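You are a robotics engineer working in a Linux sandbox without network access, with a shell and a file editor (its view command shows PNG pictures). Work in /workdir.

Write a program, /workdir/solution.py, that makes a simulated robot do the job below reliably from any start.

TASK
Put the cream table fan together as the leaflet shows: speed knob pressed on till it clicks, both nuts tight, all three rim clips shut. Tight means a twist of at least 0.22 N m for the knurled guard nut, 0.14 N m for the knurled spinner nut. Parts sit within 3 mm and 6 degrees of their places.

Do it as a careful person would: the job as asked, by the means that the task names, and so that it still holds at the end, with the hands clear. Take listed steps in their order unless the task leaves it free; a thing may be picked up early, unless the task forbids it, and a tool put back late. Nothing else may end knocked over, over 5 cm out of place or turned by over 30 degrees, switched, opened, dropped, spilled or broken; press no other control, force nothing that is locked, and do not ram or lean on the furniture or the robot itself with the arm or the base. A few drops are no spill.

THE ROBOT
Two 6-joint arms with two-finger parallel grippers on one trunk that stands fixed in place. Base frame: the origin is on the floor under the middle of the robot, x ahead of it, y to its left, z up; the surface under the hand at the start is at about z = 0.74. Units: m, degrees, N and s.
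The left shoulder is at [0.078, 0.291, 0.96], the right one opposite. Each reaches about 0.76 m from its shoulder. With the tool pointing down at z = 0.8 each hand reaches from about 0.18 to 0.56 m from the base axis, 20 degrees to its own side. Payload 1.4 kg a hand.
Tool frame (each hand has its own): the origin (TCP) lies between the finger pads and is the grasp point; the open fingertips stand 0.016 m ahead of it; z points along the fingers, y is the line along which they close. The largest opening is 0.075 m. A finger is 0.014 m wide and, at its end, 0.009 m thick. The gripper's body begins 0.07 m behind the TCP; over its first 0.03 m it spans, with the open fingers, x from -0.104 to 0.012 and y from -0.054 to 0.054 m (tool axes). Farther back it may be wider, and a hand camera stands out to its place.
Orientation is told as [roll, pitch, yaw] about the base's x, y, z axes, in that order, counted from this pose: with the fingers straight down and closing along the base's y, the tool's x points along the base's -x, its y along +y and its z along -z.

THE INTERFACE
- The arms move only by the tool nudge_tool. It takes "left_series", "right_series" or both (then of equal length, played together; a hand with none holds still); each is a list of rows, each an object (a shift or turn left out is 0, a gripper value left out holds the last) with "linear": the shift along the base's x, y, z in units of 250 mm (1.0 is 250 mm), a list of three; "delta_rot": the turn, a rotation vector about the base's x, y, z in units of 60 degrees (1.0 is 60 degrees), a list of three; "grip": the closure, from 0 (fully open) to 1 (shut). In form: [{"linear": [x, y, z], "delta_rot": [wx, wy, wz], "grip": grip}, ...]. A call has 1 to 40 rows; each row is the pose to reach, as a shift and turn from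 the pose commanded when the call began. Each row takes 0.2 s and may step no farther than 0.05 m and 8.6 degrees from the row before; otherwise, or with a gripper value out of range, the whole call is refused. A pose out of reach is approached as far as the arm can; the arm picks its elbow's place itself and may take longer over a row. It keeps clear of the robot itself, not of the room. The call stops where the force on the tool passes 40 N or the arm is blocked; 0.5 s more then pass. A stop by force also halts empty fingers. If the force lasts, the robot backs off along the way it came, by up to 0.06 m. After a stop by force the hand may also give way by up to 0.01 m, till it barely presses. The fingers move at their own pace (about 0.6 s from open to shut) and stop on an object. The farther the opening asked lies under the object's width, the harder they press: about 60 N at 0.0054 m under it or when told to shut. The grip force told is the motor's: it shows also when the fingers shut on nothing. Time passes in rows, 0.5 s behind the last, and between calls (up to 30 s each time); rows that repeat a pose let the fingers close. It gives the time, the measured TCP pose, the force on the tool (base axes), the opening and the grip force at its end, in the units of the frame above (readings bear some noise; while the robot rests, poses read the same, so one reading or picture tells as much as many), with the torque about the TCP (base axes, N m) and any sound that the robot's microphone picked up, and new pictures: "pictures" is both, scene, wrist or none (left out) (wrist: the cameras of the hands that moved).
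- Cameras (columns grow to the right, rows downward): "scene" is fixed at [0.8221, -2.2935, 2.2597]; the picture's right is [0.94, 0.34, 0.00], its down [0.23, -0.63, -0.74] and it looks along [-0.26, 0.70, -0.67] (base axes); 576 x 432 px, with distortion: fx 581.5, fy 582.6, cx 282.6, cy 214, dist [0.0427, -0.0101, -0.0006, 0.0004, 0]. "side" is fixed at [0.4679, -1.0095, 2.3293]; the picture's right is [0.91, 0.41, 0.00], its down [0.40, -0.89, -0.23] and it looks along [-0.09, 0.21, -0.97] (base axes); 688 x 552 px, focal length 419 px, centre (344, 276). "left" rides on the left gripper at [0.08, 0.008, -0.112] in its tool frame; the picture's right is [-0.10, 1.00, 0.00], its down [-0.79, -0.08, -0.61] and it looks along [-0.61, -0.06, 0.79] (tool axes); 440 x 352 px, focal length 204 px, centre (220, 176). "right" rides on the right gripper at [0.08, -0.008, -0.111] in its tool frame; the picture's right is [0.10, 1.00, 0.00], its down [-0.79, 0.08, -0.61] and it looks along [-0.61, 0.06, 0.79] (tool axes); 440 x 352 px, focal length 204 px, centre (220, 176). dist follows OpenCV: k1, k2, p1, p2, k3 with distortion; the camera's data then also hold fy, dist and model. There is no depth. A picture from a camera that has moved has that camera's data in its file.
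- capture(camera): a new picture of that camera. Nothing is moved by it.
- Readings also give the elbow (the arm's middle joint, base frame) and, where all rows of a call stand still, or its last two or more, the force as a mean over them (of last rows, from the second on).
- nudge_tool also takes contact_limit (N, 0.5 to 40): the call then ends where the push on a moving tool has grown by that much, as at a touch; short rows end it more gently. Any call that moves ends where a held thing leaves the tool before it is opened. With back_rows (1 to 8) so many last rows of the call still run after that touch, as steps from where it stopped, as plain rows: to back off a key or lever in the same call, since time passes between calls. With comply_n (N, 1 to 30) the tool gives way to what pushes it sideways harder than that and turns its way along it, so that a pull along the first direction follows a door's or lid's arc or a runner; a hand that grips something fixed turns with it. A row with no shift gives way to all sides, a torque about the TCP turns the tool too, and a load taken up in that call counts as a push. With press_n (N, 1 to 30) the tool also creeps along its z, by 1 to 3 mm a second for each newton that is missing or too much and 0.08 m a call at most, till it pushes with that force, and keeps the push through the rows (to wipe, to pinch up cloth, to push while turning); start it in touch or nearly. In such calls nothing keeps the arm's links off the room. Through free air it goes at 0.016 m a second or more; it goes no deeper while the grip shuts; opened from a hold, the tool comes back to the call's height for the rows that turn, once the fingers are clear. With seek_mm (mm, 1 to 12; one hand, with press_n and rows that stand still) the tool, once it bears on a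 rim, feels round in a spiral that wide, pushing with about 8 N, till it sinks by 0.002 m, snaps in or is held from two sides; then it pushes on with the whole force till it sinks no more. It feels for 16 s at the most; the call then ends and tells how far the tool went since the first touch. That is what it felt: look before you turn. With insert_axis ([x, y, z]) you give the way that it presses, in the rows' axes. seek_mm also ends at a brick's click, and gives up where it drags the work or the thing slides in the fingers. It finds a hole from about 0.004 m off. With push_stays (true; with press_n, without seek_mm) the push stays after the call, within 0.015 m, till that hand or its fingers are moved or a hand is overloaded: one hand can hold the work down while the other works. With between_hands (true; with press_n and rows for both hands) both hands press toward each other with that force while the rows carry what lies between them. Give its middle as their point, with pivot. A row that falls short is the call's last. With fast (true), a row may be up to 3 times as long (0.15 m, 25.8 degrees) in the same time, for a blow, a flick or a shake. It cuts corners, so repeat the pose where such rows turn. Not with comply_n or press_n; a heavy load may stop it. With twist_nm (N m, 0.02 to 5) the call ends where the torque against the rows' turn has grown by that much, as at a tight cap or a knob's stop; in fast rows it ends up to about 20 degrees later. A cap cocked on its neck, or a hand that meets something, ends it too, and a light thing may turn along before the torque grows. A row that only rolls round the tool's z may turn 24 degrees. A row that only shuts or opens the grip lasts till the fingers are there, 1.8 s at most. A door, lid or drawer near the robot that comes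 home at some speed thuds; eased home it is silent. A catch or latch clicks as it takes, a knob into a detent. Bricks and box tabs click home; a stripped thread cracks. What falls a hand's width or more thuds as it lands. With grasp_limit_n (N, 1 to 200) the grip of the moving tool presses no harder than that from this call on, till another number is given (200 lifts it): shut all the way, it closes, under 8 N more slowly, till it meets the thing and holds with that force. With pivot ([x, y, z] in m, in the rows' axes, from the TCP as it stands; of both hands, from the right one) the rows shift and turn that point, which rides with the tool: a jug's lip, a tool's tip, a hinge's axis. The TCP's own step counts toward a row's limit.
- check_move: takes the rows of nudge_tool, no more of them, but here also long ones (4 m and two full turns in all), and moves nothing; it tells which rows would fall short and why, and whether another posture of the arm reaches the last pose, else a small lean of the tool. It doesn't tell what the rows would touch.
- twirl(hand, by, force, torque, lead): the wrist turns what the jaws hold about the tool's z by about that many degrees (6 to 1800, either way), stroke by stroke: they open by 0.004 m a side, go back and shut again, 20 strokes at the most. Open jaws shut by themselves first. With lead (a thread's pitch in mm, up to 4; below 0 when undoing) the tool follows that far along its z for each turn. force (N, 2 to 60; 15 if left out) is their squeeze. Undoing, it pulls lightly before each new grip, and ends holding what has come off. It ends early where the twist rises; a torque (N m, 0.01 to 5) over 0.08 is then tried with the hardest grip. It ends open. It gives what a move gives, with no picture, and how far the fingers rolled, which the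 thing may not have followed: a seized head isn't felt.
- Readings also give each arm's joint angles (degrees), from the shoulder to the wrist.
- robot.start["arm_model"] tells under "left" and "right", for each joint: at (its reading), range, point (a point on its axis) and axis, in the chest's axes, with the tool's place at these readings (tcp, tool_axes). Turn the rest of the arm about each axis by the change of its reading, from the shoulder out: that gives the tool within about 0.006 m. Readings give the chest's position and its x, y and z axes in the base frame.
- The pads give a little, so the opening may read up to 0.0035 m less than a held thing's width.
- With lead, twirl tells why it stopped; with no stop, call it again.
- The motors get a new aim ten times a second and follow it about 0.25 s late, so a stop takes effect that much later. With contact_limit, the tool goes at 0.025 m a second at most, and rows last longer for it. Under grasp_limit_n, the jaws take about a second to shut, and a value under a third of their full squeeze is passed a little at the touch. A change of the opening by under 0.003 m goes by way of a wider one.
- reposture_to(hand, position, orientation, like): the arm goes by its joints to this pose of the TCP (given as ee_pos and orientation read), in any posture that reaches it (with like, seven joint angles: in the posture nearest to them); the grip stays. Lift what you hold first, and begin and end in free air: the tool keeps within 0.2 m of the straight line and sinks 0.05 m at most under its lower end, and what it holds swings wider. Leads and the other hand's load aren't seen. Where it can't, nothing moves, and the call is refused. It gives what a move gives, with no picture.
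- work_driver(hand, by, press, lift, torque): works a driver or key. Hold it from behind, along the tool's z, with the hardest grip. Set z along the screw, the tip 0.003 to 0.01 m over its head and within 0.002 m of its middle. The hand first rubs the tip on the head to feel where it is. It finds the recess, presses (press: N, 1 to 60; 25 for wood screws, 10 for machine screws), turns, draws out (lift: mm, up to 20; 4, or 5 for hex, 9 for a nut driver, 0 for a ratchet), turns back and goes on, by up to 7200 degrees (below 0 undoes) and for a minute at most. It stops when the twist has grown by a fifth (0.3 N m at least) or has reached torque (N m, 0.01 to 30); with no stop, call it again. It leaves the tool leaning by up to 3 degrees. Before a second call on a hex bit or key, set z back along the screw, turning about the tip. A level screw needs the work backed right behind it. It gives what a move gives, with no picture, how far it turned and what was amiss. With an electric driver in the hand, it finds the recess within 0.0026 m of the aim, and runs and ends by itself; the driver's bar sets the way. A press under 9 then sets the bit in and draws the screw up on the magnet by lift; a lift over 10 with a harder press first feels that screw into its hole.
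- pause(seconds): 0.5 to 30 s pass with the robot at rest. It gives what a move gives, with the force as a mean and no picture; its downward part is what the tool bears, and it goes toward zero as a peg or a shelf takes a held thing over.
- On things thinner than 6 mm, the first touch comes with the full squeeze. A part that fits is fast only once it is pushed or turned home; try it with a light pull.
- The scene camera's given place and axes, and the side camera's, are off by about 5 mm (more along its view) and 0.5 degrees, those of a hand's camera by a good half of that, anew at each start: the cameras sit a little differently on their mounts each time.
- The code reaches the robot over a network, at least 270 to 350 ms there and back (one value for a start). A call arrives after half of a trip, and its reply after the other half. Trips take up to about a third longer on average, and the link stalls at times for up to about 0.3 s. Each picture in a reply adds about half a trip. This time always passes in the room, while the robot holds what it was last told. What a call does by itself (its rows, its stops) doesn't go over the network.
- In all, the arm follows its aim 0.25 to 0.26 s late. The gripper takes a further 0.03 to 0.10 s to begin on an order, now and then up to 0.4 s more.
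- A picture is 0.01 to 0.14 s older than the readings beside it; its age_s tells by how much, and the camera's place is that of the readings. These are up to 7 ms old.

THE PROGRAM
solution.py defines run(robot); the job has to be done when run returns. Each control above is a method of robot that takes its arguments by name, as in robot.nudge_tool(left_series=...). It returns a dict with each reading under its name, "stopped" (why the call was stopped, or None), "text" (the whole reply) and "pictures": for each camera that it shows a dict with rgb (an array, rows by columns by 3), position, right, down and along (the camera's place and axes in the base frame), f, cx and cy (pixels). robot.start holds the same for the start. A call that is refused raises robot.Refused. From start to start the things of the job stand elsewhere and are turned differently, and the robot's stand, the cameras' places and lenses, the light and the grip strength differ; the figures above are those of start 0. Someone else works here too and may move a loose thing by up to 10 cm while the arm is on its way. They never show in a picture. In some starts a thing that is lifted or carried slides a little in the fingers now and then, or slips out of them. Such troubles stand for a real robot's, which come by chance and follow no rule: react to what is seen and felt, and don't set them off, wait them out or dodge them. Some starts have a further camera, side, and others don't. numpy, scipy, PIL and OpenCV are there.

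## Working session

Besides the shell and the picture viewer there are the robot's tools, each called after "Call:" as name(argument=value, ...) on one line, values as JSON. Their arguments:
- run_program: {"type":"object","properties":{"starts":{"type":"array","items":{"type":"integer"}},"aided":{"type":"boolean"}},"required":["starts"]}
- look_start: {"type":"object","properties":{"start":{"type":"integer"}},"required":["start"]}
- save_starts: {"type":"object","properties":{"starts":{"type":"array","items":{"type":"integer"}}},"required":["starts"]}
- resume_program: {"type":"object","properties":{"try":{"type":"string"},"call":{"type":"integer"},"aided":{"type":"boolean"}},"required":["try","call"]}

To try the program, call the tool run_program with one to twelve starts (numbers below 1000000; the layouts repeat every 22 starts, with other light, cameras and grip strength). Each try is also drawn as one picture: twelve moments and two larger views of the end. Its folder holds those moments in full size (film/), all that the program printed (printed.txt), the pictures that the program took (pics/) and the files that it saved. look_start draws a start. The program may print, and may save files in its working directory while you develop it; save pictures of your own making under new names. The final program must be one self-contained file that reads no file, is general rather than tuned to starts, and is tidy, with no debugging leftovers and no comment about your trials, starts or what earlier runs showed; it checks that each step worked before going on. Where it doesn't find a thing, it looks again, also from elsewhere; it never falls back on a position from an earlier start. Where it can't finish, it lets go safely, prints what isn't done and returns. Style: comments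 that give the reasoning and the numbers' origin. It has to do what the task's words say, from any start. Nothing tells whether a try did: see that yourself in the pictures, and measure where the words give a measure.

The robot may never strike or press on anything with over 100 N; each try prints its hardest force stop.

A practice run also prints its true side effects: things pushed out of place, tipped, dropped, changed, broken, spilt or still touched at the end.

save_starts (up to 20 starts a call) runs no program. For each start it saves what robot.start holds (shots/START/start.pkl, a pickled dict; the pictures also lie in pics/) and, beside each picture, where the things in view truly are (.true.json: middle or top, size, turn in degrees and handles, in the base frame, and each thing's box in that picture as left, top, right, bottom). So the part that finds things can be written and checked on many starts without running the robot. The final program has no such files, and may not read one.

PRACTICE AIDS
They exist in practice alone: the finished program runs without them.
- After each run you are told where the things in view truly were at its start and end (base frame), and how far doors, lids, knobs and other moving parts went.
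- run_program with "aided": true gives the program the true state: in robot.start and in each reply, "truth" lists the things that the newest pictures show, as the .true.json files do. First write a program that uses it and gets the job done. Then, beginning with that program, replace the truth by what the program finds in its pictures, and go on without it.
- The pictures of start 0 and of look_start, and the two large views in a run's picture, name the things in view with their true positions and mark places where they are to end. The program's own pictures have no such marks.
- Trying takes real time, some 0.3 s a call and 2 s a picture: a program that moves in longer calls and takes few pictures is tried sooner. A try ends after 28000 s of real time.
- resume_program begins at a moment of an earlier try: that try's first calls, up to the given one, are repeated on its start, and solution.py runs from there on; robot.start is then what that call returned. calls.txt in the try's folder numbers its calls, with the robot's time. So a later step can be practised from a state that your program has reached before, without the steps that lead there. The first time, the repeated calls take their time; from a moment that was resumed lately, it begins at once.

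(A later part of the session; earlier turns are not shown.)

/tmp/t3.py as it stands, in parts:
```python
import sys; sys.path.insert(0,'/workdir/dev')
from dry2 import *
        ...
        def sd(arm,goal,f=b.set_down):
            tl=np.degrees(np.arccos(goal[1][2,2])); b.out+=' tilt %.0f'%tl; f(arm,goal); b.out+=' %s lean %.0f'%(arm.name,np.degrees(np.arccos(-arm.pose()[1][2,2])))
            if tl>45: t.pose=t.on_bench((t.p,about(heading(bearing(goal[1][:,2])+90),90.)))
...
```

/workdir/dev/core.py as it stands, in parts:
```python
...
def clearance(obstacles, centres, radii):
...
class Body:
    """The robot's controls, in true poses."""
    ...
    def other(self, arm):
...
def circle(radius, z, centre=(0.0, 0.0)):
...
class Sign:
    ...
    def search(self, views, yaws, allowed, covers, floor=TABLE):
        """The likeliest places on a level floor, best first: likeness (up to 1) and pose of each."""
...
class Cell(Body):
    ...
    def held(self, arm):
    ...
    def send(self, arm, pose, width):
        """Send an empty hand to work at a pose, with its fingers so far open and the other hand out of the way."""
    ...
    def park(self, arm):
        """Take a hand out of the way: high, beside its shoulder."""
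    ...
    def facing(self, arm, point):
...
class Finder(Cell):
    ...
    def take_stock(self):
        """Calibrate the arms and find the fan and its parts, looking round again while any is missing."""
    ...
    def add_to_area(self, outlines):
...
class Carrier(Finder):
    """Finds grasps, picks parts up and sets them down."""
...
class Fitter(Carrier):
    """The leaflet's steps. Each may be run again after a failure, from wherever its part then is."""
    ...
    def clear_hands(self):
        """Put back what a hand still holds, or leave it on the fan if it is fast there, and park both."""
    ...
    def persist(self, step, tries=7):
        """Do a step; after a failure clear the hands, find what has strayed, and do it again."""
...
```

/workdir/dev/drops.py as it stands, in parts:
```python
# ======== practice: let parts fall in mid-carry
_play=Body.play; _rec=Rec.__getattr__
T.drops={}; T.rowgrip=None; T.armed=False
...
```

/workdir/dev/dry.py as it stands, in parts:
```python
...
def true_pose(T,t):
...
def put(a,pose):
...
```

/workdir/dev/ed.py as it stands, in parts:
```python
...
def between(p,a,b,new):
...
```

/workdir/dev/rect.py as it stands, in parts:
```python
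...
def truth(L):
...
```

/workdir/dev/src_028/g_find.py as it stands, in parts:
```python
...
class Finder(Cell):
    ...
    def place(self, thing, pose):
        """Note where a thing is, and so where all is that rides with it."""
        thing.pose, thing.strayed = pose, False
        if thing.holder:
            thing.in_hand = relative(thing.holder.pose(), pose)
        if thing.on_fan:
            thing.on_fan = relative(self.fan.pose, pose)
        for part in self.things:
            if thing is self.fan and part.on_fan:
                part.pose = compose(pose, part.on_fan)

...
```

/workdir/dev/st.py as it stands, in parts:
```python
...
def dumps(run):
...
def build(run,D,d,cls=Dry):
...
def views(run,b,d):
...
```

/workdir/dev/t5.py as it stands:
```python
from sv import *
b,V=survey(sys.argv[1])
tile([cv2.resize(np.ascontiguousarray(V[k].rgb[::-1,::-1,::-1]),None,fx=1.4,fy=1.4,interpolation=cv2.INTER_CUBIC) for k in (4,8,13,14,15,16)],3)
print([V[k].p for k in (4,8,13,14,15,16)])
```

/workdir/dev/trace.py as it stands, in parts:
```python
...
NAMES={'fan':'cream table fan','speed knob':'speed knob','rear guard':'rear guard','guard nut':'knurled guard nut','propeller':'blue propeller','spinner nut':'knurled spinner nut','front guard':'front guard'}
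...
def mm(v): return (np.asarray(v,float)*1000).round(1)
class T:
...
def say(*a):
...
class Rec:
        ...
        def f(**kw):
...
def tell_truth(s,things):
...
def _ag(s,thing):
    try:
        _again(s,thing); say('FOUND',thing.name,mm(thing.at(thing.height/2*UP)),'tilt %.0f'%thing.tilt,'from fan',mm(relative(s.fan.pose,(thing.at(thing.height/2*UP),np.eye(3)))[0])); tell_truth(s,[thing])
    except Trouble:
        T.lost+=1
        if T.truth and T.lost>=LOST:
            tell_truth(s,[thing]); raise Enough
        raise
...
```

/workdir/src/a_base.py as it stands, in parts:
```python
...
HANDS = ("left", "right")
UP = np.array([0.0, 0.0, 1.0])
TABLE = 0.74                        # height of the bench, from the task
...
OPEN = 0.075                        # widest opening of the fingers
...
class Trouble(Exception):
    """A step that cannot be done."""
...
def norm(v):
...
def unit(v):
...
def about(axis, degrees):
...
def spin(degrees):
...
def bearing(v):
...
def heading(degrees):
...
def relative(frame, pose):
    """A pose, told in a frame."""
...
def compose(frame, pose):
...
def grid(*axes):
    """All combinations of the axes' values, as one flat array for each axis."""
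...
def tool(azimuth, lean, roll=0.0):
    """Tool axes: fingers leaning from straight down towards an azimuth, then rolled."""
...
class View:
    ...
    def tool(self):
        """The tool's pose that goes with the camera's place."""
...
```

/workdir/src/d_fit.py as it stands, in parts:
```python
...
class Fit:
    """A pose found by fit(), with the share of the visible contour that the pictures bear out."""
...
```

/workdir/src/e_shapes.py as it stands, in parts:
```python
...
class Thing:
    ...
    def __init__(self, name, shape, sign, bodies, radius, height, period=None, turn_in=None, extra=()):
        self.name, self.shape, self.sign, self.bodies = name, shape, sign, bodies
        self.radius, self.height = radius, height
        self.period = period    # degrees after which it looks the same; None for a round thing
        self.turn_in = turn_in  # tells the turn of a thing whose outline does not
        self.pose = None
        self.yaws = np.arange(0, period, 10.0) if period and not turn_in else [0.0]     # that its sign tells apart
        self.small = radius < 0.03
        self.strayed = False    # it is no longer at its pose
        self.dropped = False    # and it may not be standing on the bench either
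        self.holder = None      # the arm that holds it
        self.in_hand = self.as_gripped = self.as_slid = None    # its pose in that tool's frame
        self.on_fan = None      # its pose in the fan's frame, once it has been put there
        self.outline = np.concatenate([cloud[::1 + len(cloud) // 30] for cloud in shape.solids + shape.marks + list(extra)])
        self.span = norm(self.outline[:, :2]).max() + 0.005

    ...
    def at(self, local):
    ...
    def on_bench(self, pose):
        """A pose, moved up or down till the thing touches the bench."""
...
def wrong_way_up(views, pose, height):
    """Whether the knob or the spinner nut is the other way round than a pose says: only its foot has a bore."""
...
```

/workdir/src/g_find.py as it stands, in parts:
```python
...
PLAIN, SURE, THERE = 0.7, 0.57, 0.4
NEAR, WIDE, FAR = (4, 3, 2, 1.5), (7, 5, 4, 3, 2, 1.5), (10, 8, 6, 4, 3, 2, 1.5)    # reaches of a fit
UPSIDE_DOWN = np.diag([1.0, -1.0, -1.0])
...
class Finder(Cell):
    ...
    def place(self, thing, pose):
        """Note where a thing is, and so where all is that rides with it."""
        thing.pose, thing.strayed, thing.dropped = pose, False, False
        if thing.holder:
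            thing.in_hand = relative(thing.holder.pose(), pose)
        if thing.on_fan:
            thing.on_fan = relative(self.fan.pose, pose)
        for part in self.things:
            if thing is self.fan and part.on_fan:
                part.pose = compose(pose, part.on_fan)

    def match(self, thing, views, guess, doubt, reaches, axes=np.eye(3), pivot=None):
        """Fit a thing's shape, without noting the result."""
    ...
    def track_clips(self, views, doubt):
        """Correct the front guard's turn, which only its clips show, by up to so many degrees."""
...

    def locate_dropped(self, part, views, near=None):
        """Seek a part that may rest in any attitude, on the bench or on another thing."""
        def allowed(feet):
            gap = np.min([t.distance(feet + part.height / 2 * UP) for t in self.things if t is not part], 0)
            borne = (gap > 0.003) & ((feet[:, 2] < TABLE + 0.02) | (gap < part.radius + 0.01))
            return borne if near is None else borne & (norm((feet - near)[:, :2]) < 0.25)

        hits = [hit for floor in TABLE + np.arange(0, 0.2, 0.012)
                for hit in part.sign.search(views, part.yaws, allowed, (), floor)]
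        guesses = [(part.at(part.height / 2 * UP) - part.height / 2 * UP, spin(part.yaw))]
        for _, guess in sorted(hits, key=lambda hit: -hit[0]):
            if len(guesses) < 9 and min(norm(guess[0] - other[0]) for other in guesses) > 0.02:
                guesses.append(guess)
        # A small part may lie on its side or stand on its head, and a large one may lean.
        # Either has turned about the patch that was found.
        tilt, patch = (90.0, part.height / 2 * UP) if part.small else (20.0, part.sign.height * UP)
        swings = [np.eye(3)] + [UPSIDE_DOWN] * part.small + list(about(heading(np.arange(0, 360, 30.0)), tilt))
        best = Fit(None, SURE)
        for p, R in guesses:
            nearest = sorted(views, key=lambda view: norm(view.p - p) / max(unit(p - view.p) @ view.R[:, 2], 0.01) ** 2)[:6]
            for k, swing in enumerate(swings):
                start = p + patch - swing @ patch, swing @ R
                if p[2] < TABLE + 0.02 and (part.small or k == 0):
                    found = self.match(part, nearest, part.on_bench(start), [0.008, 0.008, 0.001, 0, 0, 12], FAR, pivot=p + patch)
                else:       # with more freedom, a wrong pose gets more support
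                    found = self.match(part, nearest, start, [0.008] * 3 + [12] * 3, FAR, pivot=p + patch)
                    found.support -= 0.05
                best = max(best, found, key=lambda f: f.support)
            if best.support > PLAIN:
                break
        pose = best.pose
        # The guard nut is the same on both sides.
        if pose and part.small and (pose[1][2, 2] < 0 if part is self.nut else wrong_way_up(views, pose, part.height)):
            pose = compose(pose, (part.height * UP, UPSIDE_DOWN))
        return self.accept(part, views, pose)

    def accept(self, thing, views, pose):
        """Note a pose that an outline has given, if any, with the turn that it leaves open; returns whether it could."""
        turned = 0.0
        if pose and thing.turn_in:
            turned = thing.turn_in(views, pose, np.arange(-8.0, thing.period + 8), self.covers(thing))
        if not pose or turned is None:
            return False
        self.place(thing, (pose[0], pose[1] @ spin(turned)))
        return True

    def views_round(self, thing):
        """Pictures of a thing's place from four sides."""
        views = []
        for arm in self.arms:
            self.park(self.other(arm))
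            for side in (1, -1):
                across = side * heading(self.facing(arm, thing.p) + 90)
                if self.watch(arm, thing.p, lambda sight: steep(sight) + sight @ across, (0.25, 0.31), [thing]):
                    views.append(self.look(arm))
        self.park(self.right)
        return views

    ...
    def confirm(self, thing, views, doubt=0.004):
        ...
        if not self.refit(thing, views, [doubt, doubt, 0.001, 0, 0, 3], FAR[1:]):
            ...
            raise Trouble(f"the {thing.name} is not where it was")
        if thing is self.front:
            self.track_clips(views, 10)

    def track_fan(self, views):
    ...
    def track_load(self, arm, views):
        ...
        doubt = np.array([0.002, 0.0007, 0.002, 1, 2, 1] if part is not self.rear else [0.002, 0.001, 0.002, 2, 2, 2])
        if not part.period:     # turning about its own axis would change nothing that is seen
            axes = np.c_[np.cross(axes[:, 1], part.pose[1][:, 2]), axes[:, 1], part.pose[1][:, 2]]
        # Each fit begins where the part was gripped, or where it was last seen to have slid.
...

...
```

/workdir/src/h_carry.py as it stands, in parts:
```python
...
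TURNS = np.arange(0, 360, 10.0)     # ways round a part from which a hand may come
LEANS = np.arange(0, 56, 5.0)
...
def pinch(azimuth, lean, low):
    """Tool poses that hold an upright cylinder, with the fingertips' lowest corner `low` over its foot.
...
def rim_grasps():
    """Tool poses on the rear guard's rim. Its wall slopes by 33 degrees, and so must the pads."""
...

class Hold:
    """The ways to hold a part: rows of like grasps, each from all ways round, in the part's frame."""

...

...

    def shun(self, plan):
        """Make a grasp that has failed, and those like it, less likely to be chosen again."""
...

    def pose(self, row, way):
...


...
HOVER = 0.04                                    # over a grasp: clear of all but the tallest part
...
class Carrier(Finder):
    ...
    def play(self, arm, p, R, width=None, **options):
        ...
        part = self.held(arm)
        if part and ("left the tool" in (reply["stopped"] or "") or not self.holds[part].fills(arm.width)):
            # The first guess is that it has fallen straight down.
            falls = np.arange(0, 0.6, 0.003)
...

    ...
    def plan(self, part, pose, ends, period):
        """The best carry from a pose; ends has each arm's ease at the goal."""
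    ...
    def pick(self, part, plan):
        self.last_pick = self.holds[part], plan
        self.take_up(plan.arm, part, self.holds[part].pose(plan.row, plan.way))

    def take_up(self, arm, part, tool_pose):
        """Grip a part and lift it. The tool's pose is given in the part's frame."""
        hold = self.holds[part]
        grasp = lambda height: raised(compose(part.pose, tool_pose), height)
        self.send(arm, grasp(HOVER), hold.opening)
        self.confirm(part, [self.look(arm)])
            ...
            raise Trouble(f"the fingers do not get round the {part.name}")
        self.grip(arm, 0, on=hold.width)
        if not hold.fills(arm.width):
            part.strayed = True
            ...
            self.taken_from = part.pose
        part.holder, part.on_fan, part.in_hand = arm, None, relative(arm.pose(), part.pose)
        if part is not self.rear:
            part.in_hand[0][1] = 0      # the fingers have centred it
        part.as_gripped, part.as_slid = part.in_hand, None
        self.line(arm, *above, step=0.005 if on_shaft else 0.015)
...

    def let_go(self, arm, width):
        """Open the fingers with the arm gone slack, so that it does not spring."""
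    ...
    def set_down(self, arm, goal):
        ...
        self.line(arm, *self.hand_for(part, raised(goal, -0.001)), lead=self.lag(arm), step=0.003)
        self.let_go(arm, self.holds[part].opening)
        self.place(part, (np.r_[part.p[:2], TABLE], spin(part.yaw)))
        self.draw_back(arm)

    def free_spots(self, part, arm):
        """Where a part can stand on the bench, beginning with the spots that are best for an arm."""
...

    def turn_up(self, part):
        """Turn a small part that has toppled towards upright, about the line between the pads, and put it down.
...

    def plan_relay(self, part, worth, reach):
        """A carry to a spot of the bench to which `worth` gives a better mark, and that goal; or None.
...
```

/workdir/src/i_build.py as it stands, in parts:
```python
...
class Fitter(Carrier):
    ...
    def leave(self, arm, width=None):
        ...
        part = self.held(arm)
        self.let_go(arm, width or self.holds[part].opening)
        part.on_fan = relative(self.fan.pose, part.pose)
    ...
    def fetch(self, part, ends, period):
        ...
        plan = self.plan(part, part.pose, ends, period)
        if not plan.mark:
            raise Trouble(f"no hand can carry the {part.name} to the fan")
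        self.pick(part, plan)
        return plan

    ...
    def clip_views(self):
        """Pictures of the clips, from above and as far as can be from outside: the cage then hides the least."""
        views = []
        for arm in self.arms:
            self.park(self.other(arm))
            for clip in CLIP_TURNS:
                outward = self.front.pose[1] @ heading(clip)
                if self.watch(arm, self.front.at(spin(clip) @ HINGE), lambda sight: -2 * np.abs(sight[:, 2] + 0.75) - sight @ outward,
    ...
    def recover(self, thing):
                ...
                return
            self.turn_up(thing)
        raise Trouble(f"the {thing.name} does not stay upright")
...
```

View /workdir/pics/a.png

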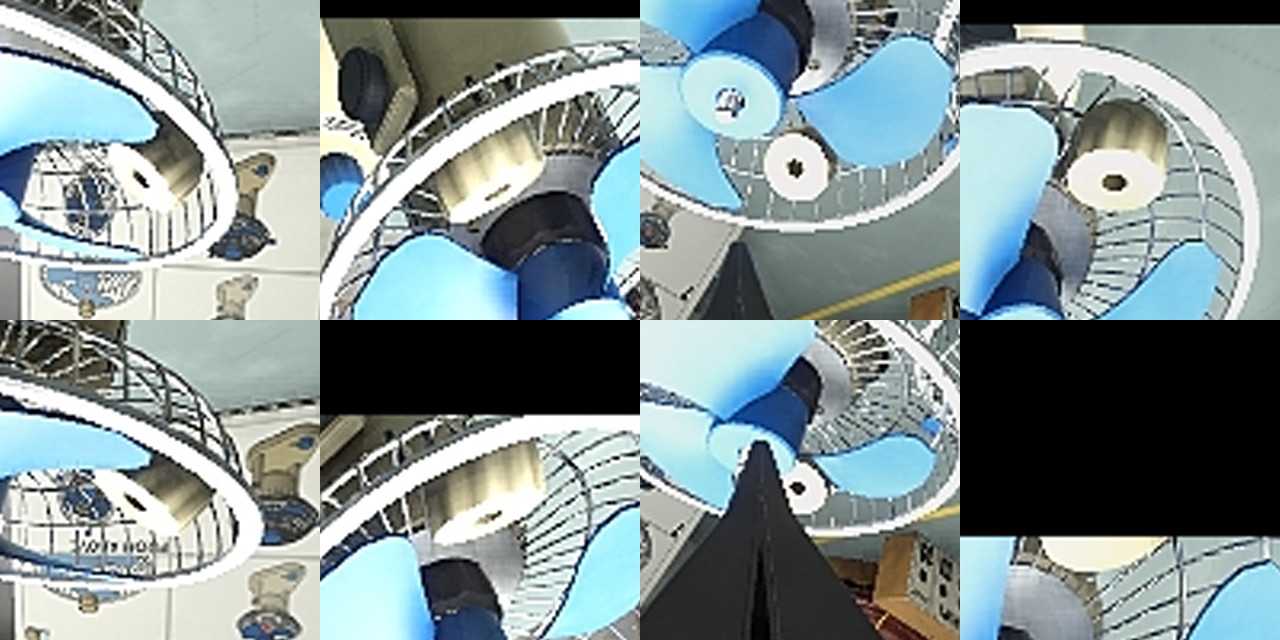

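```bash
cd /workdir; export OMP_NUM_THREADS=1 OPENBLAS_NUM_THREADS=1; python3 - <<'E'
import sys; sys.path.insert(0,'dev'); from ed import *
# --- Grip / Hold
between('h_carry.py','class Hold:','    def shun(self, plan):','''class Grip:
    """How wide a part is between the pads, and how far they open to get round it."""

    def __init__(self, width, play=0.024):
        self.width, self.opening = width, min(OPEN, width + play)

    def fills(self, opening):
        """Whether the fingers' opening is that of the part; the pads give by up to 3.5 mm."""
        return -0.0042 < opening - self.width < 0.004


class Hold(Grip):
    """The ways to hold a part: rows of like grasps, each from all ways round, in the part's frame."""

    def __init__(self, width, low=None, allowed=None):
        super().__init__(width)
        if low is None:
            self.p, self.R, lean = rim_grasps()
        else:
            way, lean = np.meshgrid(TURNS, LEANS)
            self.p, self.R = pinch(way, lean, low)
        self.cost = 0.003 * lean        # the more upright the hand, the better
        self.shunned = {hand: np.zeros(lean.shape) for hand in HANDS}   # what the grasps lose by failures
        self.allowed = np.ones(len(TURNS), bool) if allowed is None else allowed

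''')
sub('h_carry.py','not self.holds[part].fills(arm.width)):\n            # The first','not part.grip.fills(arm.width)):\n            # The first')
sub('h_carry.py','self.take_up(plan.arm, part, self.holds[part].pose(plan.row, plan.way))','self.take_up(plan.arm, part, self.holds[part], self.holds[part].pose(plan.row, plan.way))')
sub('h_carry.py','''    def take_up(self, arm, part, tool_pose):
        """Grip a part and lift it. The tool's pose is given in the part's frame."""
        hold = self.holds[part]
''','''    def take_up(self, arm, part, grip, tool_pose):
        """Grip a part and lift it. The tool's pose is given in the part's frame."""
''')
sub('h_carry.py','self.send(arm, grasp(HOVER), hold.opening)','self.send(arm, grasp(HOVER), grip.opening)')
sub('h_carry.py','''        self.grip(arm, 0, on=hold.width)
        if not hold.fills(arm.width):''','''        self.grip(arm, 0, on=grip.width)
        if not grip.fills(arm.width):''')
sub('h_carry.py','''        part.holder, part.on_fan, part.in_hand = arm, None, relative(arm.pose(), part.pose)
        if part is not self.rear:
            part.in_hand[0][1] = 0      # the fingers have centred it
''','''        part.holder, part.grip, part.on_fan, part.dropped = arm, grip, None, False
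        part.in_hand = relative(arm.pose(), part.pose)
        if part is not self.rear:       # the fingers have centred it
            part.in_hand[0][1] = -part.in_hand[1][1] @ part.middle
''')
sub('h_carry.py','self.let_go(arm, self.holds[part].opening)\n        self.place(part, (np.r_','self.let_go(arm, part.grip.opening)\n        self.place(part, (np.r_')
sub('i_build.py','self.let_go(arm, width or self.holds[part].opening)','self.let_go(arm, width or part.grip.opening)')
between('h_carry.py','    def turn_up(self, part):','    def plan_relay(','''    def pick_out(self, part):
        """Take up a small part that has toppled or is hemmed in, and put it in the open, as upright as can be.

        Let go within 45 degrees of upright, it falls on its foot. Where the hand cannot lean so far, or gets hold of
        its faces only, it leaves the part on its side, or at worst on its head, such that it can go on from there."""
        round_about = lambda point, R: (point + 0.001 * UP - 0.012 * R[..., 2], R)     # the fingertips reach 4 mm past it
        leans = np.arange(-40, 56, 5.0)
        firsts, lasts = tool(*grid(TURNS, leans, [-30.0, 0.0, 30.0])), tool(*np.meshgrid(TURNS, leans, indexing="ij"))
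        across = np.abs(part.pose[1][:, 2] @ firsts[:, :, 1].T)
        grips = [(Grip(self.holds[part].width, 0.012), firsts[across < 0.1]), (Grip(part.height, 0.012), firsts[across > 0.98])]
        ways = []
        for arm in self.arms:
            ends = [(spot, self.ease(arm, round_about(spot + part.middle, lasts), HOVER, grips[0][0].opening, [part]).clip(None, 0.4))
                    for spot in self.free_spots(part, arm)[:40:4]]
            for grip, R in grips:
                at_start = self.ease(arm, round_about(part.at(part.middle), R), HOVER, grip.opening, [part], 0.001)
                for first, (spot, at_end) in product(np.argsort(-at_start)[:min(40, (at_start > 0).sum())], ends):
                    axis = lasts @ (part.pose[1][:, 2] @ R[first])
                    tilt = np.degrees(np.arccos(axis[..., 2].clip(-1, 1)))
                    # With its top ahead, a part is next gripped with the fingers leaning back, else leaning far ahead.
                    onward = np.maximum(at_end[:, :6].max(1), np.roll(at_end[:, -4:].max(1), len(TURNS) // 2))
                    onward = onward[np.round(bearing(axis) / 10).astype(int)]
                    rest = np.select([tilt < 41, onward <= 0, np.abs(tilt - 90) < 26, tilt > 160], [4 - tilt / 60, 0, 1 + onward, onward])
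                    ease = np.minimum(at_start[first], at_end)
                    marks = (ease + rest) * (ease > 0) * (rest > 0)
                    ways.append((marks.max(), arm, grip, R[first], spot, lasts[np.unravel_index(marks.argmax(), marks.shape)]))
        mark, arm, grip, first, spot, last = max(ways, key=lambda way: way[0], default=[0] * 6)
        if mark > 0:
            self.take_up(arm, part, grip, relative(part.pose, round_about(part.at(part.middle), first)))
            attitude = last @ part.in_hand[1]
            self.set_down(arm, part.on_bench((spot - attitude @ part.middle, attitude)))
        part.strayed = part.dropped = True      # where no hand gets at it, it may have been seen wrongly
        if mark <= 0:
            raise Trouble(f"no hand gets at the {part.name}")

''')
sub('i_build.py','self.turn_up(thing)','self.pick_out(thing)')
sub('i_build.py','''        if not plan.mark:
            raise Trouble(f"no hand can carry the {part.name} to the fan")''','''        if not plan.mark:
            if part.small:
                self.pick_out(part)
            raise Trouble(f"no hand could carry the {part.name} to the fan from where it was")''')
# --- Thing
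sub('e_shapes.py','self.radius, self.height = radius, height\n','self.radius, self.height, self.middle = radius, height, height / 2 * UP\n')
sub('e_shapes.py','''        self.dropped = False    # and it may not be standing on the bench either
        self.holder = None      # the arm that holds it
''','''        self.dropped = False    # it may lie anyhow and on anything, till it is picked up again
        self.holder = self.grip = None      # the arm that holds it, and how
''')
sub('g_find.py','thing.pose, thing.strayed, thing.dropped = pose, False, False','thing.pose, thing.strayed = pose, False')
between('g_find.py','    def locate_dropped(','    def accept(','''    def locate_dropped(self, part, views, near=None):
        """Seek a part that may rest in any attitude, on the bench or on another thing."""
        others = [t.distance for t in self.things if t is not part]

        def allowed(feet):
            gap = clearance(others, (feet + part.middle)[:, None], 0.0)
            borne = (gap > 0.003) & ((feet[:, 2] < TABLE + 0.02) | (gap < part.radius + 0.01))
            return borne if near is None else borne & (norm((feet - near)[:, :2]) < 0.25)

        hits = [hit for floor in TABLE + np.arange(0, 0.2, 0.012)
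                for hit in part.sign.search(views, part.yaws, allowed, (), floor)]
        guesses = [(part.at(part.middle) - part.middle, spin(part.yaw))]
        for _, guess in sorted(hits, key=lambda hit: -hit[0]):
            if len(guesses) < 9 and min(norm(guess[0] - other[0]) for other in guesses) > 0.02:
                guesses.append(guess)
        # A small part may have toppled, and a large one may lean. Either has turned about the patch that was found.
        tilts, patch = ([30.0, 90.0, 150.0], part.middle) if part.small else ([20.0], part.sign.height * UP)
        ways, tilts = grid(np.arange(0, 360, 30.0), tilts)
        swings = [np.eye(3)] + [UPSIDE_DOWN] * part.small + list(about(heading(ways), tilts))
        best = Fit(None, SURE)
        for p, R in guesses:
            nearest = sorted(views, key=lambda view: norm(view.p - p) / max(unit(p - view.p) @ view.R[:, 2], 0.01) ** 2)[:6]
            for swing in swings:
                start = p + patch - swing @ patch, swing @ R
                if p[2] < TABLE + 0.02 and abs(swing[2, 2] - round(swing[2, 2])) < 0.01:    # as it can rest on the bench
                    found = self.match(part, nearest, part.on_bench(start), [0.008, 0.008, 0.001, 0, 0, 12], FAR, pivot=p + patch)
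                else:       # with more freedom, a wrong pose gets more support
                    found = self.match(part, nearest, start, [0.008] * 3 + [12] * 3, FAR, pivot=p + patch)
                    found.support -= 0.05
                # It neither floats nor sinks into anything, by more than the 5 mm by which the bodies are rough.
                outline = found.pose[0] + part.outline @ found.pose[1].T
                found.support -= 20 * max(abs(min(clearance(others, outline, 0.0), outline[:, 2].min() - TABLE)) - 0.005, 0)
                best = max(best, found, key=lambda f: f.support)
            if best.support > PLAIN:
                break
        if not self.accept(part, views, best.pose):
            return False
        self.turn_over(part, views)
        return True

    def turn_over(self, part, views):
        """Correct a small part's pose where pictures show it the other way round; returns whether they do."""
        # The guard nut is the same on both sides.
        wrong = part.small and (part.tilt > 100 if part is self.nut else wrong_way_up(views, part.pose, part.height))
        if wrong:
            part.pose = compose(part.pose, (part.height * UP, UPSIDE_DOWN))
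        return wrong

''')
sub('g_find.py','''        views = []
        for arm in self.arms:
            self.park(self.other(arm))
            for side in (1, -1):
                across = side * heading(self.facing(arm, thing.p) + 90)''','''        views = []
        for arm in self.arms:
            self.park(self.other(arm))
            for side in (1, -1):
                across = side * heading(self.facing(arm, thing.p) + self.random.uniform(60, 120))''')
sub('g_find.py','''"""Pictures of a thing's place from four sides."""''','''"""Pictures of a thing's place from four sides, which differ a little each time."""''')
sub('g_find.py','''        if thing is self.front:
            self.track_clips(views, 10)
''','''        if thing.dropped and self.turn_over(thing, views):
            raise Trouble(f"the {thing.name} lies the other way round")
        if thing is self.front:
            self.track_clips(views, 10)
''')
sub('g_find.py','''        if not part.period:     # turning about its own axis would change nothing that is seen
            axes = np.c_''','''        if not part.period and abs(axes[:, 1] @ part.pose[1][:, 2]) < 0.5:     # then one of the axes is its own
            axes = np.c_''')
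E
head -30 src/a_base.py; grep -n "height / 2" src/*.py; sed -n 1,177p src/d_fit.py
```

```text
from functools import lru_cache

import cv2
import numpy as np
from scipy import ndimage, sparse
from scipy.spatial import cKDTree
from scipy.spatial.distance import cdist
from scipy.spatial.transform import Rotation

HANDS = ("left", "right")
UP = np.array([0.0, 0.0, 1.0])
TABLE = 0.74                        # height of the bench, from the task
DOWN = np.diag([-1.0, 1.0, -1.0])   # tool axes at orientation [0, 0, 0]
OPEN = 0.075                        # widest opening of the fingers
REAL_JOINTS = [0, 1, 3, 4, 5, 6]    # the readings list a third joint that does not move


class Trouble(Exception):
    """A step that cannot be done."""


# ---------------------------------------------------------------- geometry

def norm(v):
    return np.linalg.norm(v, axis=-1)


def unit(v):
    return np.asarray(v) / np.maximum(norm(v), 1e-12)[..., None]

src/e_shapes.py:28:        self.radius, self.height, self.middle = radius, height, height / 2 * UP


# ---------------------------------------------------------------- fitting shapes to pictures

def circle(radius, z, centre=(0.0, 0.0)):
    count = 72 if radius > 0.03 else 36
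    return heading(np.arange(count) * 360 / count) * radius + [*centre, z]


def lathe(*profile, centre=(0.0, 0.0)):
    return np.concatenate([circle(radius, z, centre) for radius, z in profile])


def block(x, y, z):
    return np.array([[a, b, c] for a in x for b in y for c in z])


def hull_of(pixels):
    """Indices of the convex outline, in the order in which (dy, -dx) points outward."""
    return cv2.convexHull(pixels.astype(np.float32), clockwise=False, returnPoints=False)[:, 0]


def inside(outline, pixels, grow):
    """Which pixels lie in a convex outline that is grown by so many pixels."""
    sides = unit(np.roll(outline, -1, 0) - outline)
    normals = np.c_[sides[:, 1], -sides[:, 0]]
    return (pixels @ normals.T - (outline * normals).sum(1)).max(1) < grow


def hand_solids(tool_pose, width):
    """Convex pieces of a hand: each finger in two parts, the body and the motor."""
    finger = FINGER_POINTS + [0, width / 2, 0]
    parts = [piece * [1, side, 1] for side in (1, -1)
             for piece in (finger[finger[:, 2] > -0.045], finger[finger[:, 2] < -0.035])]
    parts += [block((-0.104, 0.012), (-0.054, 0.054), (-0.056, -0.09)),
              lathe((0.03, -0.09), (0.03, -0.2), centre=(-0.044, 0))]
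    return [tool_pose[0] + part @ tool_pose[1].T for part in parts]


def gripper_mask(view, grow):
    """Pixels that the camera's own gripper covers."""
    mask = np.zeros(view.rgb.shape[:2], np.uint8)
    for solid in hand_solids(view.tool(), view.width):
        cv2.fillConvexPoly(mask, cv2.convexHull(view.project(solid).round().astype(np.int32)), 1)
    return cv2.dilate(mask, np.ones((2 * grow + 1,) * 2, np.uint8)) > 0


class Shape:
    """What a thing shows to a camera, in its own frame (z up from its foot).

    solids: convex clouds of points; the outline of their union counts.
    marks:  convex clouds that stand out from the solids by their colour.
    rings:  flat closed curves, each with what to expect of the brightness: +1 brighter inside,
            -1 darker inside, 0 either, WIRE a thin bright line."""

    def __init__(self, solids=(), marks=(), rings=()):
        self.solids, self.marks, self.rings = list(solids), list(marks), list(rings)

    def contour(self, view, pose, covers):
        """Visible contour points (own frame), their outward normals in the picture, and their kinds."""
        place = lambda points: pose[0] + points @ pose[1].T

        def outline(points):
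            pixels = view.project(points)
            return pixels[hull_of(pixels)], norm(points.mean(0) - view.p)

        in_front = lambda points: ((points - view.p) @ view.R[:, 2]).min() > 0.03
        blinds = [outline(c) for c in covers if in_front(c)]
        own = [outline(place(s)) for s in self.solids]
        found = [np.zeros((0, 6))]
        # On a solid, a ring lies on the top or under the foot, and shows only from that side.
        eye = (view.p - pose[0]) @ pose[1]
        rings = [(ring, kind) for ring, kind in self.rings if not own or (eye[2] > ring[0, 2]) == (ring[0, 2] > 0)]
        items = [(s, 0) for s in self.solids + self.marks] + rings
        for k, (points, kind) in enumerate(items):
            if not in_front(place(points)):
                continue
            pixels = view.project(place(points))
            order = hull_of(pixels)
            order = np.r_[order, order[0]]
            length = np.r_[0, np.cumsum(norm(np.diff(pixels[order], axis=0)))]
            at = np.arange(0.5, length[-1], max(1.5, length[-1] / 150))
            walk = lambda values, s: np.stack([np.interp(s % length[-1], length, c) for c in values[order].T], 1)
            local = walk(points, at)
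            world = place(local)
            where, tangent = view.project(world), unit(walk(pixels, at + 1) - walk(pixels, at - 1))
            keep = ((where > 4) & (where < np.array(view.rgb.shape[1::-1]) - 5)).all(1)
            keep[keep] = ~view.covered()[where[keep, 1].astype(int), where[keep, 0].astype(int)]
            for shade, depth in blinds:
                keep &= ~(inside(shade, where, 1) & (norm(world - view.p) > depth - 0.01))
            for j, (shade, depth) in enumerate(own):
                if k < len(own) and j != k:
                    keep &= ~inside(shade, where, 1)
                elif len(own) <= k < len(own) + len(self.marks):
                    keep &= ~(inside(shade, where, 1) & (norm(place(points).mean(0) - view.p) > depth + 0.004))
            found.append(np.c_[local, tangent[:, 1], -tangent[:, 0], np.full(len(at), kind)][keep])
        found = np.concatenate(found)
        return found[:, :3], found[:, 3:5], found[:, 5]


WIRE = 2


def find_edges(view, pixels, normals, kinds, reach):
    """How far along each normal the best edge lies (pixels), and how strong it is."""
    steps = np.arange(-reach - 2, reach + 2.01, 0.5)
    spots = pixels[:, None] + steps[:, None] * normals[:, None]
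    along = normals[:, None, ::-1] * [1, -1]
    profile = sum(cv2.remap(view.levels(), (spots + s * along).astype(np.float32), None, cv2.INTER_CUBIC,
                            borderMode=cv2.BORDER_REPLICATE) for s in (-0.7, 0, 0.7)) / 3
    slope = profile[:, 4:-2] - profile[:, 2:-4]
    light = profile.mean(2)
    ridge = light[:, 3:-3] - (light[:, :-6] + light[:, 6:]) / 2
    kinds = kinds[:, None]
    # A change of hue counts double: cream and the bench may be equally bright.
    mean = slope.mean(2)
    strength = np.sqrt(mean ** 2 + 4 * slope.var(2))
    strength = np.where(kinds == 0, strength, np.where(kinds == WIRE, ridge, strength * (kinds * mean < 0)))
    steps = steps[3:-3]
    peak = (strength[:, 1:-1] >= strength[:, :-2]) & (strength[:, 1:-1] > strength[:, 2:])
    worth = peak * np.sqrt(np.maximum(strength[:, 1:-1], 0)) * np.exp(-0.5 * (steps[1:-1] / reach) ** 2)
    row, best = np.arange(len(pixels)), worth.argmax(1) + 1
    a, b, c = (strength[row, best + d] for d in (-1, 0, 1))
    offset = steps[best] + 0.5 * np.clip((a - c) / np.minimum(2 * (a - 2 * b + c), -1e-6), -0.5, 0.5)
    return offset, b * (worth.max(1) > 0)


class Fit:
    """A pose found by fit(), with the share of the visible contour that the pictures bear out."""

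    def __init__(self, pose, support):
        self.pose, self.support = pose, support


EDGE = 6.0      # grey levels per pixel from which a change is an edge, not grain


def fit(shape, views, guess, doubt, reaches, covers=(), axes=np.eye(3), pivot=None):
    """Move a shape from a guessed pose till its contours lie on the edges in the views.

    doubt: how far the guess may be off along the three axes (m) and about them (degrees), at a pivot.
    reaches: how far (pixels) edges are sought, round by round."""
    p, R = guess
    to_pivot = np.eye(6)
    if pivot is not None:
        to_pivot[3:, :3] = np.cross(np.eye(3), pivot - p)
    axes = to_pivot @ np.kron(np.eye(2), axes)
    # Glare swells or shrinks a whole outline by half a pixel; each view gets a term for that.
    pull = np.eye(6 + len(views)) / 0.5 ** 2
    pull[:6, :6] = axes / np.maximum(np.r_[doubt[:3], np.radians(doubt[3:])], 1e-6) ** 2 @ axes.T
    for reach in reaches:
        slopes, offsets, strengths, owners = [], [], [], []
        for k, view in enumerate(views):
            local, normals, kinds = shape.contour(view, (p, R), list(covers) + view.others)
            if len(local) < 6:
                continue
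            lever = local @ R.T
            offset, strength = find_edges(view, view.project(p + lever), normals, kinds, reach)
            seen = (p + lever - view.p) @ view.R
            by_shift = np.c_[normals, -(normals * seen[:, :2]).sum(1) / seen[:, 2]] * (view.f / seen[:, 2:]) @ view.R.T
            slopes.append(np.c_[by_shift, np.cross(lever, by_shift), kinds != WIRE])
            offsets.append(offset)
            strengths.append(strength)
            owners.append(np.full(len(local), k))
        if not slopes:
            return Fit(guess, 0.0)
        slopes, offsets, strengths, owners = map(np.concatenate, (slopes, offsets, strengths, owners))
        J = np.c_[slopes[:, :6], slopes[:, 6:] * (owners[:, None] == np.arange(len(views)))]
        away = np.r_[p - guess[0], rotvec(R @ guess[1].T), np.zeros(len(views))]
        step = np.zeros(J.shape[1])
        for tolerance in np.geomspace(reach, reach / 4, 4):
            # Neighbouring contour points err together, so each counts as good to a pixel only.
            weight = np.clip(strengths / (2 * EDGE), 0, 1) ** 2 / (1 + ((offsets - J @ step) / tolerance) ** 2) ** 2
            step = np.linalg.solve(J.T @ (J * weight[:, None]) + pull, J.T @ (weight * offsets) - pull @ away)
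        p, R = p + step[:3], turn(step[3:6]) @ R
    good = (np.abs(offsets - J @ step) < 0.8) & (strengths > EDGE)
    return Fit((p, R), good.sum() / max(len(good), 30))     # a scrap of contour proves nothing
```

```bash
cd /workdir; export OMP_NUM_THREADS=1 OPENBLAS_NUM_THREADS=1; python3 - <<'E'
import sys; sys.path.insert(0,'dev'); from ed import *
sub('a_base.py','from functools import lru_cache\n','from functools import lru_cache\nfrom itertools import product\n')
E
sed -i 's/turn_up/pick_out/g' dev/trace.py /tmp/t3.py; grep -c pick_out dev/trace.py
cat > dev/gym.py <<'E'

# ======== practice: let parts fall at random moments of their carries
class Skip(BaseException): pass
LOST=99
_play=Body.play; _rec=Rec.__getattr__
T.drops={}; T.rowgrip=None; T.count=None; T.open=None; T.bad=0
def _drop(s,arm,p,R,k):
    part=s.held(arm); T.count=None; T.drops[part.name]-=1; T.rowgrip=k,max(0,1-(arm.width+0.006)/OPEN); T.open=part; T.bad=0
    j=np.minimum(np.arange(k+3),len(p)-1); r=_play(s,arm,p[j],R[j]); say('DROPPED',part.name,'at',mm(part.p),'from fan',mm(relative(s.fan.pose,part.pose)[0]),r.get('heard'))
    part.grip=Grip(0.2); _play(s,arm,p[j[-1:]],R[j[-1:]],None if part is s.rear else 0.0)
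def _dplay(s,arm,p,R,width=None,**o):
    if s.held(arm) and T.count is not None:
        if T.count<len(p):
            try: _drop(s,arm,p,R,T.count)
            except Trouble: raise Trouble('it has slipped out of the fingers')
        T.count-=len(p)
    return _play(s,arm,p,R,width,**o)
def _kplay(s,arm,p,R,width=None,**o):
    return _dplay(s,arm,p,R,width,**o)
_bplay=Body.play
Body.play=lambda s,*a,**k:_bplay(s,*a,**k)
_cplay=Carrier.play
def _drop(s,arm,p,R,k):
    part=s.held(arm); T.count=None; T.drops[part.name]-=1; T.rowgrip=k,max(0,1-(arm.width+0.006)/OPEN); T.open=part; T.bad=0
    j=np.minimum(np.arange(k+3),len(p)-1); r=_bplay(s,arm,p[j],R[j]); say('DROPPED',part.name,'at',mm(part.p),'from fan',mm(relative(s.fan.pose,part.pose)[0]),r.get('heard'))
    part.grip=Grip(0.2); _cplay(s,arm,p[j[-1:]],R[j[-1:]],None if part is s.rear else 0.0)
def _dplay(s,arm,p,R,width=None,**o):
    if s.held(arm) and T.count is not None:
        if T.count<len(p): _drop(s,arm,p,R,T.count)
        T.count-=len(p)
    return _cplay(s,arm,p,R,width,**o)
Fitter.play=_dplay
def _drec(s,name):
    f=_rec(s,name)
    def g(**kw):
        if T.rowgrip and name=='nudge_tool':
            k,grip=T.rowgrip; T.rowgrip=None
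            for row in (kw.get('left_series') or kw['right_series'])[k:]: row['grip']=grip
        return f(**kw)
    return g
Rec.__getattr__=_drec
_bring=Fitter.bring
def _db(s,arm,*a):
    part=s.held(arm)
    if T.open: say('RESULT ok',part.name); T.open=None
    if not T.drops.get(part.name):
        if part.small: raise Skip
        return _bring(s,arm,*a)
    T.count=int(T.rng.integers(2,75))
    try:
        _bring(s,arm,*a); _drop(s,arm,np.array([arm.aim[0]]),np.array([arm.aim[1]]),0)
    finally: T.count=None
Fitter.bring=_db
_fa=Fitter.find_again
def _dfa(s,thing):
    x=T.truth.get(NAMES[thing.name]); T.bad+=1
    if x['centre'][2]<0.6 or T.bad>5 or (x['tilt']>120 and not thing.small): raise Skip
    try: return _fa(s,thing)
    except Trouble: T.bad+=2; raise
Fitter.find_again=_dfa
def _gym(robot):
    s=Fitter(robot); s.take_stock()
    for part,step in ((s.knob,s.fit_knob),(s.rear,s.fit_rear_guard),(s.nut,s.fit_guard_nut),(s.propeller,s.fit_propeller),(s.spinner,s.fit_spinner),(s.front,s.fit_front_guard)):
        if not T.drops[part.name] and part not in (s.rear,s.propeller): continue
        try: s.persist(step,9)
        except (Skip,Trouble): pass
        if T.open:
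            tell_truth(s,[part]); say('RESULT failed',part.name); T.open=None
            if not part.small: return
            x=T.truth[NAMES[part.name]]; a,sh=T.frame
            if not part.holder: part.pose,part.strayed=(spin(a)@x['centre']+sh-part.middle,np.eye(3)),False
            if norm((part.p-s.fan.p)[:2])<0.09 and part.p[2]>0.87: return
        try: s.clear_hands()
        except Trouble: return
_run=_gym; _run2=run
def run(robot):
    seed=int(abs(robot.start['pictures']['scene']['position'][0])*1e5); T.rng=np.random.default_rng(seed)
    T.drops=PLAN(T.rng); print(T.drops); _run2(robot)
E
python3 - <<'E'
s=open('/workdir/dev/gym.py').read()
a=s.index('def _drop(s,arm,p,R,k):'); b=s.index('_bplay=Body.play')
s=s[:a]+s[b:]; s=s.replace("Body.play=lambda s,*a,**k:_bplay(s,*a,**k)\n","").replace('_play=Body.play; _rec','_rec')
open('/workdir/dev/gym.py','w').write(s)
E
python3 dev/mk.py; sed -i 's/t.pose,h,t.in_hand,t.on_fan,t.strayed=s\[.things.\]\[t.name\]\[:5\];/& t.grip=b.holds.get(t);/' dev/st.py
cat > /tmp/t6.py <<'E'
import sys; sys.path.insert(0,'/workdir/dev')
from dry2 import *
for a in sys.argv[1:]:
    run,n=a.split(':'); D=dumps(run); d=[x for x in D if x[1]=='locate' and x[0]<=int(n)][-1]; b=build(run,D,d); V=views(run,b,d); t=next(t for t in b.things if t.name==d[2]); t0=time.time()
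    b.refit=lambda *a:True
    ok=b.locate_dropped(t,V,near=t.p); b.add_to_area([circle(0.012,0,t.p[:2])]); x=b.truth[NAMES[t.name]]; f=true_pose(b.truth,b.fan); c=b.fan.at(f[1].T@(np.array(x['centre'])-f[0]))
    print(a,t.name,ok,'err',((t.at(t.middle)-c)*1000).round(),'tilt %.0f'%t.tilt,x['tilt'],'%.0fs'%(time.time()-t0),end=' '); t0=time.time()
    def sd(arm,goal,f=b.set_down):
        tl=np.degrees(np.arccos(goal[1][2,2])); b.out+=' w%.0f tilt %.0f'%(t.grip.width*1000,tl); f(arm,goal); b.out+=' %s lean %.0f'%(arm.name,np.degrees(np.arccos(-arm.pose()[1][2,2])))
        if tl>160: t.pose=t.on_bench((t.p,UPSIDE_DOWN))
        elif tl>45: t.pose=t.on_bench((t.p,about(heading(bearing(goal[1][:,2])+90),90.)))
    b.set_down=sd; g=Grip.fills; Grip.fills=lambda *a:True
    for arm in b.arms: put(arm,(np.array([0.28,0.38*arm.side,1.04]),tool(15*arm.side,22)))
    try:
        for k in range(4):
            if t.small and (t.tilt>45 or k==0): b.pick_out(t)
    except Trouble as e: b.out+=' !!! '+str(e)
    print(b.out,'%.0fs'%(time.time()-t0),flush=True)
E
(python3 /tmp/t6.py 041_start190:111 041_start192:125 041_start193:122 041_start194:693 041_start194:316 > /tmp/o1 2>&1 &  python3 /tmp/t6.py 041_start195:119 041_start199:120 041_start202:110 041_start197:117 041_start197:103 041_start191:178 >/tmp/o2 2>&1; wait); cat /tmp/o1 /tmp/o2
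```

```text
1
/tmp/t6.py:9: RuntimeWarning: invalid value encountered in arccos
  tl=np.degrees(np.arccos(goal[1][2,2])); b.out+=' w%.0f tilt %.0f'%(t.grip.width*1000,tl); f(arm,goal); b.out+=' %s lean %.0f'%(arm.name,np.degrees(np.arccos(-arm.pose()[1][2,2])))
041_start190:111 speed knob True err [-0.  2. -1.] tilt 0 0 22s  w27 tilt nan> right lean 15 4s
041_start192:125 speed knob True err [-3. -1.  1.] tilt 90 91 4s  !!! no hand gets at the speed knob 3s
041_start193:122 speed knob True err [-0.  0. -2.] tilt 0 0 4s  w27 tilt nan> right lean 50 3s
041_start194:693 spinner nut True err [  14.  -11. -122.] tilt 62 152 11s  !!! no hand gets at the spinner nut 3s
041_start194:316 guard nut True err [-1. -1. -0.] tilt 1 0 5s  w44 tilt 1> right lean 25 2s
041_start195:119 speed knob True err [0. 1. 0.] tilt 90 91 4s  w27 tilt 28> left lean 30 5s
041_start199:120 speed knob True err [ 0. -1.  1.] tilt 90 91 4s  !!! no hand gets at the speed knob 3s
041_start202:110 speed knob True err [-1. -0.  0.] tilt 90 89 4s  !!! no hand gets at the speed knob 3s
041_start197:117 speed knob True err [-21.   1.  21.] tilt 173 180 6s  w27 tilt 112> left lean 30 w27 tilt 15> left lean 35 8s
041_start197:103 speed knob False err [60.  7.  9.] tilt 35 180 21s  w27 tilt 2> left lean 50 4s
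041_start191:178 speed knob True err [ 0. -0. -1.] tilt 1 0 6s  w27 tilt 3> left lean 5 4s
```

```bash
cd /workdir; export OMP_NUM_THREADS=1 OPENBLAS_NUM_THREADS=1; cat > /tmp/t7.py <<'E'
import sys; sys.path.insert(0,'/workdir/dev')
from dry2 import *
for a in sys.argv[1:]:
    run,n=a.split(':'); D=dumps(run); d=[x for x in D if x[1]=='locate' and x[0]<=int(n)][-1]; b=build(run,D,d); V=views(run,b,d); t=next(t for t in b.things if t.name==d[2])
    x=b.truth[NAMES[t.name]]; f=true_pose(b.truth,b.fan); c=b.fan.at(f[1].T@(np.array(x['centre'])-f[0]))
    L=[]; m=b.match; H=[]; sr=t.sign.search
    def mm_(*a,**k): r=m(*a,**k); L.append((r,r.support,a[2])); return r
    def ss(*a): r=sr(*a); H.extend(r); return r
    b.match=mm_; t.sign.search=ss
    b.locate_dropped(t,V,near=t.p); print(a,len(V),'true tilt',x['tilt'])
    H.sort(key=lambda h:-h[0]); print([(round(h[0],2),tuple(((h[1][0]+t.middle-c)*1000).round().astype(int).tolist())) for h in H[:14]])
    e=lambda r:((r.pose[0]+r.pose[1]@t.middle-c)*1000).round()
    for r,s0,g in sorted(L,key=lambda l:-l[0].support)[:4]+[l for l in sorted(L,key=lambda l:-l[0].support) if norm(e(l[0]))<6][:3]: print('  %.2f %.2f'%(r.support,s0),e(r),r.pose[1][:,2].round(2))
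E
python3 /tmp/t7.py 041_start194:693 041_start197:103 041_start197:117;  python3 /tmp/t5.py 041_start197 103,117 60
```

```text
041_start194:693 4 true tilt 152
[(np.float64(0.68), (1, -1, -1)), (np.float64(0.58), (-19, -61, -1)), (np.float64(0.54), (16, -13, -121)), (np.float64(0.54), (9, 2, -73)), (np.float64(0.53), (-4, -3, 11)), (np.float64(0.52), (19, -173, -145)), (np.float64(0.51), (34, -108, -1)), (np.float64(0.51), (21, 69, -145)), (np.float64(0.51), (21, -188, -157)), (np.float64(0.5), (19, 12, -157)), (np.float64(0.5), (24, 79, -157)), (np.float64(0.49), (-4, 37, 35)), (np.float64(0.49), (19, -158, -133)), (np.float64(0.48), (16, -8, -133))]
  0.82 0.87 [  14.  -11. -122.] [-0.68  0.57 -0.46]
  0.69 0.74 [  22.  -20. -116.] [ 0.02 -0.46 -0.89]
  0.62 0.67 [-23. -63.   7.] [0.55 0.15 0.82]
  0.60 0.65 [-20. -65.  -3.] [ 0.12 -0.47  0.87]
  0.59 0.64 [-1. -0.  0.] [-0.08  0.4  -0.91]
  0.59 0.64 [-1.  0. -0.] [-0.13  0.42 -0.9 ]
  0.58 0.63 [-1. -1.  1.] [-0.02  0.47 -0.88]
041_start197:103 4 true tilt 180
[(np.float64(0.89), (-1, 0, 0)), (np.float64(0.84), (-1, 0, 12)), (np.float64(0.64), (-186, -40, 24)), (np.float64(0.63), (-93, -80, 60)), (np.float64(0.6), (-153, -22, 48)), (np.float64(0.55), (-171, -32, 36)), (np.float64(0.54), (-91, -42, 60)), (np.float64(0.54), (197, 193, 12)), (np.float64(0.51), (-51, -2, 12)), (np.float64(0.5), (-171, 90, 0)), (np.float64(0.48), (214, 123, 0)), (np.float64(0.48), (59, 248, 0)), (np.float64(0.47), (-8, 188, 0)), (np.float64(0.46), (102, -225, 24))]
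  0.55 0.68 [-179.  -45.   26.] [ 0.15 -0.92  0.37]
  0.55 0.67 [-178.  -45.   27.] [-0.18  0.91 -0.38]
  0.54 0.59 [-94. -80.  62.] [-0.39 -0.23  0.89]
  0.54 0.59 [-94. -80.  62.] [-0.41 -0.21  0.89]
  0.49 0.54 [-0.  1.  4.] [ 0.04  0.22 -0.97]
  0.49 0.54 [-0.  1.  4.] [ 0.06  0.23 -0.97]
  0.47 0.52 [-1.  1.  3.] [-0.05  0.23 -0.97]
041_start197:117 4 true tilt 180
[(np.float64(0.84), (-26, 0, 24)), (np.float64(0.82), (-13, 3, 12)), (np.float64(0.79), (-1, 5, 0)), (np.float64(0.71), (-63, 5, 12)), (np.float64(0.7), (-123, -72, 60)), (np.float64(0.66), (-216, -57, 12)), (np.float64(0.64), (-86, -165, 12)), (np.float64(0.59), (-81, -152, 24)), (np.float64(0.57), (-71, 0, 24)), (np.float64(0.56), (-81, -142, 36)), (np.float64(0.53), (-83, -132, 48)), (np.float64(0.52), (27, -157, 84)), (np.float64(0.5), (-183, 153, 0)), (np.float64(0.49), (-83, 8, 36))]
  0.91 1.00 [-21.   1.  21.] [ 0.12  0.01 -0.99]
  0.90 1.00 [-21.   1.  22.] [ 0.18  0.04 -0.98]
  0.90 1.00 [-21.   1.  22.] [-0.3  -0.06  0.95]
  0.89 1.00 [-21.   1.  22.] [ 0.16  0.06 -0.99]
102 speed knob [0.401 0.15  0.749] 180 4
117 speed knob [0.401 0.15  0.749] 180 4
```

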